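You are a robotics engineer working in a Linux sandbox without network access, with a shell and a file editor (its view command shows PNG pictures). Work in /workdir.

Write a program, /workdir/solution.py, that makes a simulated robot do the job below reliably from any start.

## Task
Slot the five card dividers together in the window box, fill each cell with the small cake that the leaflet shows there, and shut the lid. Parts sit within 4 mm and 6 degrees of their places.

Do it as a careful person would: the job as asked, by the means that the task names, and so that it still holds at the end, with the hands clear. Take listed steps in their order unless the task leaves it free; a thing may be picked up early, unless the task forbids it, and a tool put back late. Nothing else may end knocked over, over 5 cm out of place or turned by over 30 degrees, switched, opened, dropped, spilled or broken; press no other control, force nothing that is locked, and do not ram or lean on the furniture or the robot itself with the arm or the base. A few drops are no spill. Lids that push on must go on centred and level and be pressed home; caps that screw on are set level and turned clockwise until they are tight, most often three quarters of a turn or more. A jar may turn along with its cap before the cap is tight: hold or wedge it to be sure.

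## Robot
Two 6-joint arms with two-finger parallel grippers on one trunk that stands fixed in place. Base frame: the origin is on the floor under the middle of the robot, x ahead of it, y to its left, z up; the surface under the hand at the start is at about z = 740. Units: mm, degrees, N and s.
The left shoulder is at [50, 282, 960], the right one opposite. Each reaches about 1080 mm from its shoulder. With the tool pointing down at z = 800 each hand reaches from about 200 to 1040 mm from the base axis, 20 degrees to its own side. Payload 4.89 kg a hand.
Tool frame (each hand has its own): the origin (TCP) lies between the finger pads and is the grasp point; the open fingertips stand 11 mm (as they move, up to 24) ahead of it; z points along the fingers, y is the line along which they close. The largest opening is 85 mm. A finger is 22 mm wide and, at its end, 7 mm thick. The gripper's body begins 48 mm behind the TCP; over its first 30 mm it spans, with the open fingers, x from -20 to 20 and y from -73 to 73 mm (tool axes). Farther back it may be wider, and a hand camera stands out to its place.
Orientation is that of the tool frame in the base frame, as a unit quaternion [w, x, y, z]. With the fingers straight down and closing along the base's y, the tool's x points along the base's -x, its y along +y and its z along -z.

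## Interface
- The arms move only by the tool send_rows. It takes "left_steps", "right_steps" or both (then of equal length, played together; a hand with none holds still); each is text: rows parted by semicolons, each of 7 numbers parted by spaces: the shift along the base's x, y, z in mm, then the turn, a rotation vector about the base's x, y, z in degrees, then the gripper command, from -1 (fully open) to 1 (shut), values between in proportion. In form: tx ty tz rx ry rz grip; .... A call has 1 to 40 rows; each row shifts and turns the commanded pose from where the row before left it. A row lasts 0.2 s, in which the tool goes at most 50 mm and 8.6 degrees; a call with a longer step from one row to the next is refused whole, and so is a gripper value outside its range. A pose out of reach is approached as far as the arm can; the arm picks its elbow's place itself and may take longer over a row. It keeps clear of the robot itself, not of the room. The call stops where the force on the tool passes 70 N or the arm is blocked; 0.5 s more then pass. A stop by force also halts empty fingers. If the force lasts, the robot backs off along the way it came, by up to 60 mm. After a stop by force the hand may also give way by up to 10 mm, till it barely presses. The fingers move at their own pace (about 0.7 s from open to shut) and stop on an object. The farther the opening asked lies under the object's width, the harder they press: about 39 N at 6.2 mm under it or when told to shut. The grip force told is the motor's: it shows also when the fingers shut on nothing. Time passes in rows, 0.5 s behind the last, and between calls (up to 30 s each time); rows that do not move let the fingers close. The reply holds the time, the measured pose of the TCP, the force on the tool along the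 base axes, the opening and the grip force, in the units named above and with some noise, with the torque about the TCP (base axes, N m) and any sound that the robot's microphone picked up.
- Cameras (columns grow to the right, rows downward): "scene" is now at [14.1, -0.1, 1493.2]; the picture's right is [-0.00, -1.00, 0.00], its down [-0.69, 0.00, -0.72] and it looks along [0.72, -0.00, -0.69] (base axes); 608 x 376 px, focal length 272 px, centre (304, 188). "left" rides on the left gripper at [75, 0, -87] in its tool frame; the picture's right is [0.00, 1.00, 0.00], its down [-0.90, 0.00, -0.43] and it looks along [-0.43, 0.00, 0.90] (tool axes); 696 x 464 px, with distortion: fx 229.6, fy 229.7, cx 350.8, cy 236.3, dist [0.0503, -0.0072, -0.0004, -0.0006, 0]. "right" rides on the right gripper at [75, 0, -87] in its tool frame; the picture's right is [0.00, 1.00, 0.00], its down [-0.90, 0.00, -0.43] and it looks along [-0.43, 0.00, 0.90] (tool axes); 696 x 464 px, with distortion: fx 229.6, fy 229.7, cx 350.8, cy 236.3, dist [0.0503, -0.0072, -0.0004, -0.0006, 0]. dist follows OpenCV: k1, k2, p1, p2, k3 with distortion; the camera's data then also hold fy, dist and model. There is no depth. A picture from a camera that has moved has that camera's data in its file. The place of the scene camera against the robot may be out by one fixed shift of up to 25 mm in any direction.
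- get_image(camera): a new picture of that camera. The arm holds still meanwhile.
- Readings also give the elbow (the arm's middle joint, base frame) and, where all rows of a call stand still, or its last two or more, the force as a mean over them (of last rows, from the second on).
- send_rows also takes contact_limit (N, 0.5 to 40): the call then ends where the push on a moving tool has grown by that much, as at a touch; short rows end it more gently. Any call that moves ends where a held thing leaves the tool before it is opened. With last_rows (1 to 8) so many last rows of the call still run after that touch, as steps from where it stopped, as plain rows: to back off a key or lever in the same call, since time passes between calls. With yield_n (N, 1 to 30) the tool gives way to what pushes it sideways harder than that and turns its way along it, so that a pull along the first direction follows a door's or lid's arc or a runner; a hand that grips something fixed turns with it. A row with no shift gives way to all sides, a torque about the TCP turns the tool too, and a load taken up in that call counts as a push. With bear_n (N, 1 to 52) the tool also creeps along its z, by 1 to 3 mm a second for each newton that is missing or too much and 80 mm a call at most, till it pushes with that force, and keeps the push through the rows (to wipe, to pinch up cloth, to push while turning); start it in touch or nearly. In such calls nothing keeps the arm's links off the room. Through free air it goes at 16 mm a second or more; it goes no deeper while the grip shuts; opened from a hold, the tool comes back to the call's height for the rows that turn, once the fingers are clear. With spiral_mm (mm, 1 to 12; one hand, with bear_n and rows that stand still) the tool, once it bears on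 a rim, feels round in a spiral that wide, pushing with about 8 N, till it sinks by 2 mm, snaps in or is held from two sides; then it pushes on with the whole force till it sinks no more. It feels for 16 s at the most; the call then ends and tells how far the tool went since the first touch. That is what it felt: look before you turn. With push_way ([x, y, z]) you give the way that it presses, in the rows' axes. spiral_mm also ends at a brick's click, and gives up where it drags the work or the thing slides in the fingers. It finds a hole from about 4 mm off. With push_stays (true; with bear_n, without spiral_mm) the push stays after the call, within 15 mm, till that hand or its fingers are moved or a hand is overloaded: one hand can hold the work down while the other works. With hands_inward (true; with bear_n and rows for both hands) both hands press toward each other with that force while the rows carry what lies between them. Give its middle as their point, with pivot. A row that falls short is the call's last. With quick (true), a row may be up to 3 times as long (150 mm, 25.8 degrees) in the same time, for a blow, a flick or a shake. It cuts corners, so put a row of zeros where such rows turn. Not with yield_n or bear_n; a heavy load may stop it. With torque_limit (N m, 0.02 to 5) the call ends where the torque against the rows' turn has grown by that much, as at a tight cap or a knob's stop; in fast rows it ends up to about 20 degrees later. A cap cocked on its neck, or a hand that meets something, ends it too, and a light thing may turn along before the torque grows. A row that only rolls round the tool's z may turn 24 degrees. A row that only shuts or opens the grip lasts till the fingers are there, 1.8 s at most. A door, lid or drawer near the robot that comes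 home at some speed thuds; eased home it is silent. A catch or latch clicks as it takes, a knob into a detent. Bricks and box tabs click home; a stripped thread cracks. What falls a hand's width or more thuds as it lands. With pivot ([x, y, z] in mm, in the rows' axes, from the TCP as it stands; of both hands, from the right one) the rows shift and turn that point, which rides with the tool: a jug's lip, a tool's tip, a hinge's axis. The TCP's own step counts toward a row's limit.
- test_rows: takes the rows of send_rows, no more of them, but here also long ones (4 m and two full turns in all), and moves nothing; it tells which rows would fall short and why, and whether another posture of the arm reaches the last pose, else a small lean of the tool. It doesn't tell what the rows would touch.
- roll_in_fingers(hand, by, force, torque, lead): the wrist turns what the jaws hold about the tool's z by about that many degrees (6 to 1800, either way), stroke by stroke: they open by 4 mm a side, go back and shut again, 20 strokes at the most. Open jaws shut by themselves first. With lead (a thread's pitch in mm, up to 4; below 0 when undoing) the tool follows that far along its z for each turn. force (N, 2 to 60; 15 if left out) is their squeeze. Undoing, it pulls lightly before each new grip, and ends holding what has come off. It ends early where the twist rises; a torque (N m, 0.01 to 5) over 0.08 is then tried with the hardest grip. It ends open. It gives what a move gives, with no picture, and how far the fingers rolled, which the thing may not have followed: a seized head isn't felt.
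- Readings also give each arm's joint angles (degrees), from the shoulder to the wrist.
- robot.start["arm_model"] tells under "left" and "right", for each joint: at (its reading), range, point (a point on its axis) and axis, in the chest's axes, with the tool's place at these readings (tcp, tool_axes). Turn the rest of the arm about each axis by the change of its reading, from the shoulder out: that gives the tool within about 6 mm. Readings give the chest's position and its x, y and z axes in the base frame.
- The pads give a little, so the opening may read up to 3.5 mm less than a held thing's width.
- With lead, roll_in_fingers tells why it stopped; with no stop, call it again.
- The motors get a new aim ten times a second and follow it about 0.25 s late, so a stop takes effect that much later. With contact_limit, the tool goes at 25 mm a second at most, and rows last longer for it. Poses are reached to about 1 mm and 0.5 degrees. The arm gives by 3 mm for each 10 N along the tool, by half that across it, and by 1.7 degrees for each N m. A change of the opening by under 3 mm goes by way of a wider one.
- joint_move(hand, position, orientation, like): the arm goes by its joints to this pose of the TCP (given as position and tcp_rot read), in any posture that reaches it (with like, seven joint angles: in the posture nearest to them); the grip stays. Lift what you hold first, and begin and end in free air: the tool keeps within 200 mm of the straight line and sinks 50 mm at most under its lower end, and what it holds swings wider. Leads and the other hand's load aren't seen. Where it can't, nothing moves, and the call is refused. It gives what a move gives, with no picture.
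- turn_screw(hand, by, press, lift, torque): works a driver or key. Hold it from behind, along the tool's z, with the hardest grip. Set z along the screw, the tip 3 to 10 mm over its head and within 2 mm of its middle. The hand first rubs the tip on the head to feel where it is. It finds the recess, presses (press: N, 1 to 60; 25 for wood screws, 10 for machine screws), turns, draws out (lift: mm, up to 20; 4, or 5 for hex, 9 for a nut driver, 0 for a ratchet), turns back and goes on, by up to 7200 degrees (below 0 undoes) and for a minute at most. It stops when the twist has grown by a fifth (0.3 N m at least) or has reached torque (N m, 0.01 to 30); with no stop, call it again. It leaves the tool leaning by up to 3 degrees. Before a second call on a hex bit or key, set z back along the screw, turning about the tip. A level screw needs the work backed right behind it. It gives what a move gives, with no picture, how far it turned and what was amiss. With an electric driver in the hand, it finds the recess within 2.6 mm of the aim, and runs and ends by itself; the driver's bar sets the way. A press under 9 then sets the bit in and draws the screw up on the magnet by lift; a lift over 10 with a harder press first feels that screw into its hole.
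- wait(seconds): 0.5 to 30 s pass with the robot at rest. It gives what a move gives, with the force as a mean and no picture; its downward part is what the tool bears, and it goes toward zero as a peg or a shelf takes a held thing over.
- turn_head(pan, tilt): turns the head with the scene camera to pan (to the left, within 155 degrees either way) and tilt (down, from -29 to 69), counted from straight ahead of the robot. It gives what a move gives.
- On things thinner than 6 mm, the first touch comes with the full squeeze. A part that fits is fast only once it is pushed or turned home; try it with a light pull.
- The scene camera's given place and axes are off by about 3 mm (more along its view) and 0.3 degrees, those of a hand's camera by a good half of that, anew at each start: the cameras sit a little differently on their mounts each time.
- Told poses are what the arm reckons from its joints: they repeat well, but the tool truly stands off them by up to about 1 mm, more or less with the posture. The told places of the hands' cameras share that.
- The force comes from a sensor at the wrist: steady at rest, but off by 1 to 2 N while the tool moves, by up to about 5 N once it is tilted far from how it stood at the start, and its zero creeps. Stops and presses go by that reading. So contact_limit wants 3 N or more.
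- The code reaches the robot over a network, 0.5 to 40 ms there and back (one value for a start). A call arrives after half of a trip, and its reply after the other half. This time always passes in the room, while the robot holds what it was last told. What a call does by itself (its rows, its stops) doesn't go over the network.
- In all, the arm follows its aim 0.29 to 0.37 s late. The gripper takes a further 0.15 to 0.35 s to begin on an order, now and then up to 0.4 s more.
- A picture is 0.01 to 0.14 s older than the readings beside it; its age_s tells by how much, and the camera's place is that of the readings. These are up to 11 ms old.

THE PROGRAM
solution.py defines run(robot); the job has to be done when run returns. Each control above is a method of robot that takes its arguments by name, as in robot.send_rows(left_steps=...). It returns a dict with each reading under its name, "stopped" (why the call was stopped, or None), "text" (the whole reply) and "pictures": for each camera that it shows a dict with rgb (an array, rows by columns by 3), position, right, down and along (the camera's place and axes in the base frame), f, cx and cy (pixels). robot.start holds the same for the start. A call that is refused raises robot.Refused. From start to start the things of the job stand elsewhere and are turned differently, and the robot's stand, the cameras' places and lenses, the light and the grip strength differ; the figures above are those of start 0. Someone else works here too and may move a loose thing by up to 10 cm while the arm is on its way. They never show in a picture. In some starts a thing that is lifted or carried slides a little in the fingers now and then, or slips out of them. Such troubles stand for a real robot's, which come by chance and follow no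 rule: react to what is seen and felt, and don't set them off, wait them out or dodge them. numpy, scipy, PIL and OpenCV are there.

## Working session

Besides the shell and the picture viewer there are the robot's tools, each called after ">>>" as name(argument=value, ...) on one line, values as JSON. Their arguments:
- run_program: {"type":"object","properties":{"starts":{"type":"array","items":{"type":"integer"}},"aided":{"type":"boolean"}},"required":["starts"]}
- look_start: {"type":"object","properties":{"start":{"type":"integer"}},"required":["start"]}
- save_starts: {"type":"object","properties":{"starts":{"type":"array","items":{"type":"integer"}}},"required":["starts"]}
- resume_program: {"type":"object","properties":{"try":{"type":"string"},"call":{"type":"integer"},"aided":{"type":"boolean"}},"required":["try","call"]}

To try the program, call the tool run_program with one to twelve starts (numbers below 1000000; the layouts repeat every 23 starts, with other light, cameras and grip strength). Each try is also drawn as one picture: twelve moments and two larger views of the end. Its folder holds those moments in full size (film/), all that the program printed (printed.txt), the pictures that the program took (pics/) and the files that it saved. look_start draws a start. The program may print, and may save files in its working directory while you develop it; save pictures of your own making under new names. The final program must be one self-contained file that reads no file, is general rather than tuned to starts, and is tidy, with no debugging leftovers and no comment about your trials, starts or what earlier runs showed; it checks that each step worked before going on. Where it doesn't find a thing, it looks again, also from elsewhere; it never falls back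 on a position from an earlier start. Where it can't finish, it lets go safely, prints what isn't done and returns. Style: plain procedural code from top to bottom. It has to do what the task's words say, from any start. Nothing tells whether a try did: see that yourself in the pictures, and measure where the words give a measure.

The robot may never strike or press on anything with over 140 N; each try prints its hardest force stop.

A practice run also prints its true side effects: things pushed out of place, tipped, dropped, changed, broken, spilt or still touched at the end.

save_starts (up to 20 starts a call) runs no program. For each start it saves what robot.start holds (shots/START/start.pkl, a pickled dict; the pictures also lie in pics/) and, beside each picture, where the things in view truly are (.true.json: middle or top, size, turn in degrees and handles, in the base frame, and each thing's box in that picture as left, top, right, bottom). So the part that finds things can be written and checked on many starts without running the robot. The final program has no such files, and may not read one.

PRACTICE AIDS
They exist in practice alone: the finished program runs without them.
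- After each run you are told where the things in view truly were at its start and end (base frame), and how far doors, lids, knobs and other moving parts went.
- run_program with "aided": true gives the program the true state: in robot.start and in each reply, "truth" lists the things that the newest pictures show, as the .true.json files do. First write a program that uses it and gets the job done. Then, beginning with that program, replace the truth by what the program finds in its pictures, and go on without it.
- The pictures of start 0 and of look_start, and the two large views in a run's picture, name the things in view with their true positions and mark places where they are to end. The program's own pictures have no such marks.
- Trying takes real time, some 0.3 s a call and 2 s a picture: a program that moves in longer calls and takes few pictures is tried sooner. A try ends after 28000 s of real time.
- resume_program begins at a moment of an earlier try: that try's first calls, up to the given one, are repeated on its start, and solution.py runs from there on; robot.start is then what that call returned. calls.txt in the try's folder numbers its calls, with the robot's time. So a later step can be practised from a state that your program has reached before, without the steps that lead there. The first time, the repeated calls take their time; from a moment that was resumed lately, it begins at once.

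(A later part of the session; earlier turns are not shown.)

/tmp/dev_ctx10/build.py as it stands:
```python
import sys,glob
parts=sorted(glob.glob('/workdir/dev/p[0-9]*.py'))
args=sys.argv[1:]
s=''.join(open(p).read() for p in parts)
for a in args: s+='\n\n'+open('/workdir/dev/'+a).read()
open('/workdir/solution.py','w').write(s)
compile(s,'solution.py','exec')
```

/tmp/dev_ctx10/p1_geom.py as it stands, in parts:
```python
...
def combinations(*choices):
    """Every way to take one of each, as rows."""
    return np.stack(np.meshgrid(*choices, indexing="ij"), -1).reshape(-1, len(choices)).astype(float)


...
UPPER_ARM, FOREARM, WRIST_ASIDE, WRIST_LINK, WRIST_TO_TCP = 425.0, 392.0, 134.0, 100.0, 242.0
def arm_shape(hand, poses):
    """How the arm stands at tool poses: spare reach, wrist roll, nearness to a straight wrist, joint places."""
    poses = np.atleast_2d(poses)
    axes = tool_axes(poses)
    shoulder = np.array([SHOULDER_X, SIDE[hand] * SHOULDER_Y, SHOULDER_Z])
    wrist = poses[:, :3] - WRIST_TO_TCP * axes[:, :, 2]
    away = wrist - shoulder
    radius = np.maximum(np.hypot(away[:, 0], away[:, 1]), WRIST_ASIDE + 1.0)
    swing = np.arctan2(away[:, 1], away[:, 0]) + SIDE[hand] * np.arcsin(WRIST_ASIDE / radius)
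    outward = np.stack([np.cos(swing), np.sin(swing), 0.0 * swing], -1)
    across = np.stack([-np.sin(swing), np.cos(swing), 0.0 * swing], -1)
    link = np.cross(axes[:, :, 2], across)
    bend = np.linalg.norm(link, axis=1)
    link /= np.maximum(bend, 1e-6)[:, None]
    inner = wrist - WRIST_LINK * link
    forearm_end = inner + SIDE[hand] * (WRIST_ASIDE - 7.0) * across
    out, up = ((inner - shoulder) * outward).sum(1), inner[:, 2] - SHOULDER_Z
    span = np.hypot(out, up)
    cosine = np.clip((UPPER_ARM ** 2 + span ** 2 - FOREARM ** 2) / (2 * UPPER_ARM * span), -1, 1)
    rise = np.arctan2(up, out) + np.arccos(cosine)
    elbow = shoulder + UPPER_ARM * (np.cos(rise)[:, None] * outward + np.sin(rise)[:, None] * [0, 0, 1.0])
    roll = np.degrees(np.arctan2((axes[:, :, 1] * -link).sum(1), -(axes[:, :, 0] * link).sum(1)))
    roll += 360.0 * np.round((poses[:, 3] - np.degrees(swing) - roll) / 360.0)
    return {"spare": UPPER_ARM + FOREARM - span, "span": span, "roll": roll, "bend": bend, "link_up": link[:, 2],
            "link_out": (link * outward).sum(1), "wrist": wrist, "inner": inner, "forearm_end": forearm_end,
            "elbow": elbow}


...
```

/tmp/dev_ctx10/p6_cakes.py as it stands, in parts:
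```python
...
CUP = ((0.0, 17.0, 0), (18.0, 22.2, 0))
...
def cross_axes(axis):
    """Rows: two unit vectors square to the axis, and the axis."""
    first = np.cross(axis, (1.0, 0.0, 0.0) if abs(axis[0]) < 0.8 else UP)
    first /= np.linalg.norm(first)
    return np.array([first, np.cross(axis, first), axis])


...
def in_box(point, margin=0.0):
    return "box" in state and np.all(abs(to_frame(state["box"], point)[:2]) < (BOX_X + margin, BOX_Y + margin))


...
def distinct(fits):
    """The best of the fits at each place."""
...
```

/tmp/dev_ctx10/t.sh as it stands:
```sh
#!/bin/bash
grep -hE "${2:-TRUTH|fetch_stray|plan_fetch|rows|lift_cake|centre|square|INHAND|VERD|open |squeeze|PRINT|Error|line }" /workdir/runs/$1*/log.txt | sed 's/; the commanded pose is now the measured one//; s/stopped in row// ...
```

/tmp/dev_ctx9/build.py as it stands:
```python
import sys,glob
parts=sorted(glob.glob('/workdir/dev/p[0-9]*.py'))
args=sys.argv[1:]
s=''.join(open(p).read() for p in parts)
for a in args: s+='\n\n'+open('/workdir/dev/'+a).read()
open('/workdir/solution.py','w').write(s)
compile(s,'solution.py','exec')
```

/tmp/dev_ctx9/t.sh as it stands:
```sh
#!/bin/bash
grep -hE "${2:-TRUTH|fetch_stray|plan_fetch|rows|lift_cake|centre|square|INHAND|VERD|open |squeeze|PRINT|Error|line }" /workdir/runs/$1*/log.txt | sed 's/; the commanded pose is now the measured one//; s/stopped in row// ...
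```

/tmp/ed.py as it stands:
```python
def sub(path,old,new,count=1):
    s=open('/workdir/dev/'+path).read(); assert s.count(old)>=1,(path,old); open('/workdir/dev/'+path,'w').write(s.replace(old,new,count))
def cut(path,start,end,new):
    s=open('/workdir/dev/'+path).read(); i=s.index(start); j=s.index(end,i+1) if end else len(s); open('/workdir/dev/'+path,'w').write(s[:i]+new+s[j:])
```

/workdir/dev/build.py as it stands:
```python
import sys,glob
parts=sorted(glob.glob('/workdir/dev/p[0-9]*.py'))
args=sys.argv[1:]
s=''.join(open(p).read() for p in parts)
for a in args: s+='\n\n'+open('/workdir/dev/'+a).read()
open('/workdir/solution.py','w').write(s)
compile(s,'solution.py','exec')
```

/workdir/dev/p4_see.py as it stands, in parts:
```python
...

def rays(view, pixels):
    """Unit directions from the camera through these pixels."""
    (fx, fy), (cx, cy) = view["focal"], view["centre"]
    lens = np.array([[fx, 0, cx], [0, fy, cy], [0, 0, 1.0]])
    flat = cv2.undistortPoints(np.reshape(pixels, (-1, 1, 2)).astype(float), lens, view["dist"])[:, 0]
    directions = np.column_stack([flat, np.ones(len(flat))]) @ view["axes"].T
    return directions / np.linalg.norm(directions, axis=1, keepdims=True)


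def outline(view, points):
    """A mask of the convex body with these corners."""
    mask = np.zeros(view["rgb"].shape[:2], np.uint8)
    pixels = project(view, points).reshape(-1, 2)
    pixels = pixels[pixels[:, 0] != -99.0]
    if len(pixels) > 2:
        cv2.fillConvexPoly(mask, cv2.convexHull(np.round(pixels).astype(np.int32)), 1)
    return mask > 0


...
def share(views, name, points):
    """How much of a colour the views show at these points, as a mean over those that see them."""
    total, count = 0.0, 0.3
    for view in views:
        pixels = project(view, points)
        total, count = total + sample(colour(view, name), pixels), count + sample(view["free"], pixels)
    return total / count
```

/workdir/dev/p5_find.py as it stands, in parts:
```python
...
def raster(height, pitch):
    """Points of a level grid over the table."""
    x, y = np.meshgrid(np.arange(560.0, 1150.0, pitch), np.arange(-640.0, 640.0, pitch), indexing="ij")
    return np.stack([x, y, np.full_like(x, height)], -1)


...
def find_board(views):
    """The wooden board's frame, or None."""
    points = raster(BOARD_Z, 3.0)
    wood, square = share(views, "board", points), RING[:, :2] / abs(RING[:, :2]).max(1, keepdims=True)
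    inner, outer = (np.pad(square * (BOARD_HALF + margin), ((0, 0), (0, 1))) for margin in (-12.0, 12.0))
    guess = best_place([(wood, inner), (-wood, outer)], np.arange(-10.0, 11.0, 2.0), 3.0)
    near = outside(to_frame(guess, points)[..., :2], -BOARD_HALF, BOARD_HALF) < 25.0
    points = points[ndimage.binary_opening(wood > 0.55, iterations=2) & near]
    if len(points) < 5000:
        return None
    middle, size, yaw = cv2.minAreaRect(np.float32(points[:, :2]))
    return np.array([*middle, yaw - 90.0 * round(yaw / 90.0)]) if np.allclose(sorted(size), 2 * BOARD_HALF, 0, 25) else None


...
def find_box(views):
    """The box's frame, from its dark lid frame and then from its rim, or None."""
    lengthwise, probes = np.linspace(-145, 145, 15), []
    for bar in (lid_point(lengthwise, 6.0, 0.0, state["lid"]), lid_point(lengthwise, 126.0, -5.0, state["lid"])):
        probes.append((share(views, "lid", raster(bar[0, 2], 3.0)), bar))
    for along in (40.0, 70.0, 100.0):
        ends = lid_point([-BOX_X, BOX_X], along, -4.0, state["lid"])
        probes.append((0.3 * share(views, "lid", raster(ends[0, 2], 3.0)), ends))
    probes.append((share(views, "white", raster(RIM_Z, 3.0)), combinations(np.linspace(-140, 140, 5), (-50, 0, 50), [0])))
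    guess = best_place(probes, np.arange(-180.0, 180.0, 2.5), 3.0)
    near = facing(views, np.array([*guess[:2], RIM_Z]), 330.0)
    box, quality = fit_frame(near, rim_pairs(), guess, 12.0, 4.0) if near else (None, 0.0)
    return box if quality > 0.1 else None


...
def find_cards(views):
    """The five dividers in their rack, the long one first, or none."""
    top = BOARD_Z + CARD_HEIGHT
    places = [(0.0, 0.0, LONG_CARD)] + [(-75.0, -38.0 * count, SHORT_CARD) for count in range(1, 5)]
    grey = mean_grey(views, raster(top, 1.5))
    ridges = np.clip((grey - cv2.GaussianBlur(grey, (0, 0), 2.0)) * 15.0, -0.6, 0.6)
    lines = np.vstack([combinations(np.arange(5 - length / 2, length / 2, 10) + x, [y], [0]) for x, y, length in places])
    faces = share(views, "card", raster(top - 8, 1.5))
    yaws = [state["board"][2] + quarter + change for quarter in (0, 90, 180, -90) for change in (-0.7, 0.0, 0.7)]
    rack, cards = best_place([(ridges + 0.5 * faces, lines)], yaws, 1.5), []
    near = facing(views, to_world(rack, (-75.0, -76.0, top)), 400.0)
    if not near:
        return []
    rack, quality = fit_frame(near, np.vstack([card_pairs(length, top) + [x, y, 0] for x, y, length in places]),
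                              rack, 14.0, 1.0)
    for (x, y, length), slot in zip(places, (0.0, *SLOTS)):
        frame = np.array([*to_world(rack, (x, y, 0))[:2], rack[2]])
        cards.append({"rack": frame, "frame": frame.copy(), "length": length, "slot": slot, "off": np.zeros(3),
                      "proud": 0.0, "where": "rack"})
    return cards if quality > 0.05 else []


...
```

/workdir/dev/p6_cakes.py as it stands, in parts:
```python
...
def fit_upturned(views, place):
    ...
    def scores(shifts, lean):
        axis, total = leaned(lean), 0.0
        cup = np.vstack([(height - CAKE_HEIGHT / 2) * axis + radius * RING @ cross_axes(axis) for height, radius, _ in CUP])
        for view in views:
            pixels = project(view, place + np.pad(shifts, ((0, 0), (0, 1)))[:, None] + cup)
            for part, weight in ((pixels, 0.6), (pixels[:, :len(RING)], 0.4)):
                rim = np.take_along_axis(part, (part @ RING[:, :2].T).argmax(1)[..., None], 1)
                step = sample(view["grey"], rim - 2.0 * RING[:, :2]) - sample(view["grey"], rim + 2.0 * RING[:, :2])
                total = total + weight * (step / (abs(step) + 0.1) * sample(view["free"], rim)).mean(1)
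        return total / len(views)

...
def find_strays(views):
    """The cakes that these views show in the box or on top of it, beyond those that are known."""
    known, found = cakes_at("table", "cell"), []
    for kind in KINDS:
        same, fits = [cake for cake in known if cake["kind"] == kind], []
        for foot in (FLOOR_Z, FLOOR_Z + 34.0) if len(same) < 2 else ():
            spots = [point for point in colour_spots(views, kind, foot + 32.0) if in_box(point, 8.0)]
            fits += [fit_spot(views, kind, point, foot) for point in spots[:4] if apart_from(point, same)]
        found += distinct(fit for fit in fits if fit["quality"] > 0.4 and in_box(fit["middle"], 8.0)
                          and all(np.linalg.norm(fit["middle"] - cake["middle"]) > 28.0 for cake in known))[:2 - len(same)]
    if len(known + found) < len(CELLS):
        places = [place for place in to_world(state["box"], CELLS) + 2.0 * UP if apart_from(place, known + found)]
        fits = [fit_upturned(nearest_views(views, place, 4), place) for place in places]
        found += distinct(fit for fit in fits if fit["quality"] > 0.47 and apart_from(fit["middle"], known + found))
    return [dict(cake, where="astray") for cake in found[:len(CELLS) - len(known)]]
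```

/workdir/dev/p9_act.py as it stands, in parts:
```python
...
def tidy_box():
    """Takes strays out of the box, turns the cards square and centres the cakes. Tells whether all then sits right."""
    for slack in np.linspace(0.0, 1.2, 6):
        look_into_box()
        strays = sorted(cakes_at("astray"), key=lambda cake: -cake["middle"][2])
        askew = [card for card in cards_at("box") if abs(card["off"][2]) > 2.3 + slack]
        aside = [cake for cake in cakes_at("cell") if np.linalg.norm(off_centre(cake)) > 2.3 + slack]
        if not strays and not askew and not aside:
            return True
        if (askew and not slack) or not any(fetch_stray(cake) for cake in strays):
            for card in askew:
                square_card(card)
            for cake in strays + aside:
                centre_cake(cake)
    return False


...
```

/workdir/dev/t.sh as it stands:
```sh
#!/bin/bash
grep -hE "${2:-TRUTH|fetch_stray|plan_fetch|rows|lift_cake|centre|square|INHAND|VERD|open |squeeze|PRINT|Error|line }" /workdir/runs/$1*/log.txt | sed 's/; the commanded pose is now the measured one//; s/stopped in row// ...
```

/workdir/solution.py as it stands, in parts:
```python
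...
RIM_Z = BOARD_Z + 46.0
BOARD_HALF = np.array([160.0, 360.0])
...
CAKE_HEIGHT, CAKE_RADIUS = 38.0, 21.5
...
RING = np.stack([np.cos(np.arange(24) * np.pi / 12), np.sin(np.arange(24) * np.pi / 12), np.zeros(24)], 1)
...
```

```bash
cd /workdir; grep -m3 note_cakes runs/041_start179/log.txt; for s in 177 181; do echo == $s; dev/t.sh 041_start$s "." 210 | grep -v "^ *<" | grep -A32 "closed on no cake" | grep -E "inspect|plan_shift|lift_cake|follow_cake" | head -8; done; grep -h "lift_cake" runs/04[1]_*/log.txt runs/037_*/log.txt | awk '{print int($7+0.5)}' | sort | uniq -c; grep -h -B4 "lift_cake" runs/04[1]_*/log.txt runs/037_*/log.txt | grep -A4 "take_cake.*t1[0-9][0-9] " | grep -E "take_cake|lift_cake" | awk '/take_cake/{a=$4" "$8" "$NF} /lift_cake/{print a, $7, $9}' | sort | head -50
```

```text
  27    43   = note_cakes False 
  66    92   = note_cakes True 
 335   454    = note_cakes True 
== 177
  405    = inspect None <None [792.1 386.4 759. ] t180 q0.42 table>TRUE(sesam [791. 385. 759.] yaw56 t180)
  406    = plan_shift [left, [781.4 386.4 771.3   0.   41. ], [706.6 238.3 781.2  40.  -63. ]] 
  410     = follow_cake [ 0. -0.  0.  0.  0.] <None [792.1 386.4 759. ] t180 q0.42 table>TRUE(sesam [791. 385. 759.] yaw56 t180)
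  413     = follow_cake [ 0. -0.  0.  0.  0.] <None [792.1 386.4 759. ] t180 q0.42 table>TRUE(sesam [791. 385. 759.] yaw56 t180)
  418     = lift_cake None w 39.6 g 0.6
  439    = inspect None <sesame [698.7 231.8 774.7] t79 q0.89 table>TRUE(sesam [698. 231. 773.] yaw139 t76)
  452    = inspect None <sesame [698.8 231.8 774.4] t80 q0.89 table>TRUE(sesam [698. 231. 773.] yaw139 t76)
  453    = plan_shift [left, [692.5 226.2 788.3  41.4  31. ], [704.7 215.1 781.8  41.4 -48.6]] 
== 181
      2 37
     10 38
     63 39
    234 40
     11 41
<None ] ] 38.8 0.7
<None ] ] 38.8 1.3
<None ] ] 38.9 1.8
<None ] ] 39.6 0.6
<None ] ] 39.6 1.3
<None ] ] 39.9 1.1
<None ] ] 39.9 1.4
<None ] ] 40.0 0.8
<None ] ] 40.0 0.8
<None ] ] 40.0 1.0
<None ] ] 40.0 1.2
<None ] ] 40.0 1.2
<None ] ] 40.0 1.3
<None ] ] 40.0 1.3
<chocolate ] ] 40.8 2.6
<chocolate t137 ] 39.7 0.8
<sesame t139 ] 39.5 1.3
```

```bash
cd /workdir; python3 - <<'E'
import re,glob,numpy as np
np.set_printoptions(suppress=True,precision=2)
A={}
for f in sorted(glob.glob('/workdir/runs/041_*/log.txt')+glob.glob('/workdir/runs/037_*/log.txt')):
    L=open(f).read().split('\n')
    v=[l for l in L if 'VERDICT' in l]
    if not v or any('Given up' in l for l in L): continue
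    T=[(m[1],float(m[2]),float(m[3])) for m in re.finditer(r'(ste|ses|coc|cho|yam)\(([-\d.]+),([-\d.]+)',v[0])]
    est=[l for l in L if 'fit_level' in l and 'cell>' in l][-10:]
    E=[]
    for l in est:
        k=re.search(r'<(\w+)',l)[1][:3]; p=np.array(re.search(r'inbox \[(.*?)\]',l)[1].split(),float)[:2]
        c=np.array([round(p[0]/60)*60,31*np.sign(p[1])]); E.append((k,p-c,c))
    row=[]
    for k in ('ste','ses','coc','cho','yam'):
        t=[np.array(x[1:]) for x in T if x[0]==k]; e=[x for x in E if x[0]==k]
        if len(t)!=2 or len(e)!=2: continue
        if np.linalg.norm(t[0]-e[0][1])+np.linalg.norm(t[1]-e[1][1])>np.linalg.norm(t[1]-e[0][1])+np.linalg.norm(t[0]-e[1][1]): t=t[::-1]
        for a,b in zip(t,e):
            A.setdefault(tuple(b[2]),[]).append([*a,*b[1]])
            if np.linalg.norm(a)>2.6: row.append('%s true%s est%s'%(b[2],a,b[1]))
    print(f.split('/')[3],sum('centre_cake' in l for l in L),row)
for c in sorted(A):
    a=np.array(A[c]); print(c,'true mean',a[:,:2].mean(0),'sd',a[:,:2].std(0),'est mean',a[:,2:].mean(0),'sd',a[:,2:].std(0),'diff sd',(a[:,:2]-a[:,2:]).std(0))
E
```

```text
037_start166 1 []
037_start169 3 []
037_start170 1 []
037_start171 2 ['[120.  31.] true[0.6 2.6] est[0.4 1.5]']
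037_start172 1 []
037_start173 0 []
037_start175 1 []
037_start176 0 ['[-120.   31.] true[-0.6 -2.6] est[-0.9 -1. ]']
041_start177 5 ['[120.  31.] true[-2.1 -2.6] est[-0.9 -1.5]']
041_start178 2 ['[120.  31.] true[-2.7  0.3] est[-1.2  0. ]', '[120. -31.] true[-2.9  1.1] est[-0.9  0.8]']
041_start179 0 []
041_start180 2 []
041_start181 2 []
041_start182 0 []
041_start183 0 []
041_start184 1 ['[-60.  31.] true[-1.7 -2.7] est[-0.6 -1.3]']
041_start186 1 ['[120. -31.] true[-0.4 -3.1] est[-0.3 -2. ]']
041_start187 0 []
041_start188 4 ['[-120.   31.] true[2.3 1.8] est[0.8 0.3]']
(np.float64(-120.0), np.float64(-31.0)) true mean [0.42 0.09] sd [0.74 0.77] est mean [-0.12  0.26] sd [0.86 0.52] diff sd [0.71 0.67]
(np.float64(-120.0), np.float64(31.0)) true mean [ 0.3  -0.35] sd [0.81 1.  ] est mean [-0.1  -0.07] sd [0.72 0.69] diff sd [0.62 0.63]
(np.float64(-60.0), np.float64(-31.0)) true mean [-0.06 -0.36] sd [0.84 0.76] est mean [-0.46  0.18] sd [0.83 0.84] diff sd [0.94 0.7 ]
(np.float64(-60.0), np.float64(31.0)) true mean [-0.09 -0.34] sd [0.98 0.8 ] est mean [-0.35  0.28] sd [0.97 0.6 ] diff sd [0.86 0.48]
(np.float64(0.0), np.float64(-31.0)) true mean [-0.07 -0.03] sd [0.81 0.93] est mean [-0.06  0.06] sd [0.82 0.88] diff sd [0.65 0.43]
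(np.float64(0.0), np.float64(31.0)) true mean [0.16 0.22] sd [0.83 0.73] est mean [0.11 0.38] sd [0.71 0.83] diff sd [0.6  0.57]
(np.float64(60.0), np.float64(-31.0)) true mean [ 0.28 -0.18] sd [0.78 0.66] est mean [ 0.51 -0.11] sd [0.67 0.67] diff sd [0.72 0.48]
(np.float64(60.0), np.float64(31.0)) true mean [-0.12  0.23] sd [0.62 0.94] est mean [-0.05  0.35] sd [0.64 1.05] diff sd [0.66 0.56]
(np.float64(120.0), np.float64(-31.0)) true mean [-0.14 -0.35] sd [1.16 1.07] est mean [ 0.12 -0.19] sd [0.95 0.92] diff sd [0.81 0.53]
(np.float64(120.0), np.float64(31.0)) true mean [0.1  0.33] sd [1.34 1.25] est mean [0.41 0.44] sd [1.01 0.92] diff sd [0.61 0.64]
```

```bash
cd /workdir; sed -i 's/np.linspace(0.0, 1.2, 6)/np.linspace(0.0, 0.8, 6)/' dev/p9_act.py; python3 dev/build.py; awk 'length>120{print FILENAME": "FNR": "length}' dev/p*.py; python3 - <<'E'
import ast,re,collections
s=open('/workdir/solution.py').read(); t=ast.parse(s)
names=collections.Counter(n.id for n in ast.walk(t) if isinstance(n,ast.Name) and isinstance(n.ctx,ast.Load))
for n in t.body:
    if isinstance(n,(ast.FunctionDef,ast.ClassDef)) and not names[n.name]: print('unused',n.name)
    if isinstance(n,ast.Assign):
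        for x in ast.walk(n):
            if isinstance(x,ast.Name) and isinstance(x.ctx,ast.Store) and not names[x.id]: print('unused const',x.id)
    if isinstance(n,ast.FunctionDef):
        loads={x.id for x in ast.walk(n) if isinstance(x,ast.Name) and isinstance(x.ctx,ast.Load)}
        for x in ast.walk(n):
            if isinstance(x,ast.Name) and isinstance(x.ctx,ast.Store) and x.id not in loads and x.id!='_': print('unused local',n.name,x.id)
            if isinstance(x,ast.arg) and x.arg not in loads: print('unused arg',n.name,x.arg)
print(len(s.split('\n')), collections.Counter(n.name for n in t.body if isinstance(n,ast.FunctionDef)).most_common(2))
for k in ('link_up','link_out','"span"','"bend"','"told"','"white"','"mount"'): print(k,s.count(k))
E
```

```text
dev/p5_find.py: 47: 124
dev/p5_find.py: 96: 122
dev/p5_find.py: 121: 121
dev/p6_cakes.py: 226: 124
dev/p6_cakes.py: 252: 123
unused rays
unused run
2289 [('turn_z', 1), ('heading', 1)]
link_up 1
link_out 2
"span" 2
"bend" 2
"told" 3
"white" 8
"mount" 4
```

```bash
cd /workdir; python3 - <<'E'
exec(open('/tmp/ed.py').read())
cut('p4_see.py','def rays(','def outline(','')
sub('p1_geom.py','''    return {"spare": UPPER_ARM + FOREARM - span, "span": span, "roll": roll, "bend": bend, "link_up": link[:, 2],
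            "link_out": (link * outward).sum(1), "wrist": wrist, "inner": inner, "forearm_end": forearm_end,
            "elbow": elbow}''','''    return {"spare": UPPER_ARM + FOREARM - span, "span": span, "roll": roll, "bend": bend, "elbow": elbow,
            "link_out": (link * outward).sum(1), "wrist": wrist, "inner": inner, "forearm_end": forearm_end}''')
sub('p5_find.py','''    return np.array([*middle, yaw - 90.0 * round(yaw / 90.0)]) if np.allclose(sorted(size), 2 * BOARD_HALF, 0, 25) else None
''','''    if not np.allclose(sorted(size), 2 * BOARD_HALF, 0.0, 25.0):
        return None
    return np.array([*middle, yaw - 90.0 * round(yaw / 90.0)])
''')
sub('p5_find.py','''    probes.append((share(views, "white", raster(RIM_Z, 3.0)), combinations(np.linspace(-140, 140, 5), (-50, 0, 50), [0])))
''','''    inside = combinations(np.linspace(-140, 140, 5), (-50, 0, 50), [0])
    probes.append((share(views, "white", raster(RIM_Z, 3.0)), inside))
''')
sub('p5_find.py','''    lines = np.vstack([combinations(np.arange(5 - length / 2, length / 2, 10) + x, [y], [0]) for x, y, length in places])
''','''    lines = np.vstack([combinations(np.arange(5 - length / 2, length / 2, 10) + x, [y], [0])
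                       for x, y, length in places])
''')
sub('p6_cakes.py','''        cup = np.vstack([(height - CAKE_HEIGHT / 2) * axis + radius * RING @ cross_axes(axis) for height, radius, _ in CUP])
''','''        ring = RING @ cross_axes(axis)
        cup = np.vstack([(height - CAKE_HEIGHT / 2) * axis + radius * ring for height, radius, _ in CUP])
''')
sub('p6_cakes.py','''        found += distinct(fit for fit in fits if fit["quality"] > 0.4 and in_box(fit["middle"], 8.0)
                          and all(np.linalg.norm(fit["middle"] - cake["middle"]) > 28.0 for cake in known))[:2 - len(same)]
''','''        fits = [fit for fit in fits if fit["quality"] > 0.4 and in_box(fit["middle"], 8.0)
                and all(np.linalg.norm(fit["middle"] - cake["middle"]) > 28.0 for cake in known)]
        found += distinct(fits)[:2 - len(same)]
''')
E
python3 dev/build.py; awk 'length>120{print FILENAME": "FNR": "length}' solution.py; tail -5 solution.py; grep -c "" solution.py
```

```text
        attempt(shut_lid)
    except Trouble as trouble:
        print("Given up: %s. Not done: %d dividers, %d cakes and the lid."
              % (trouble, len(SLOTS) + 1 - len(cards_at("box")), len(CELLS) - len(cakes_at("cell"))))
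    park()
2284
```

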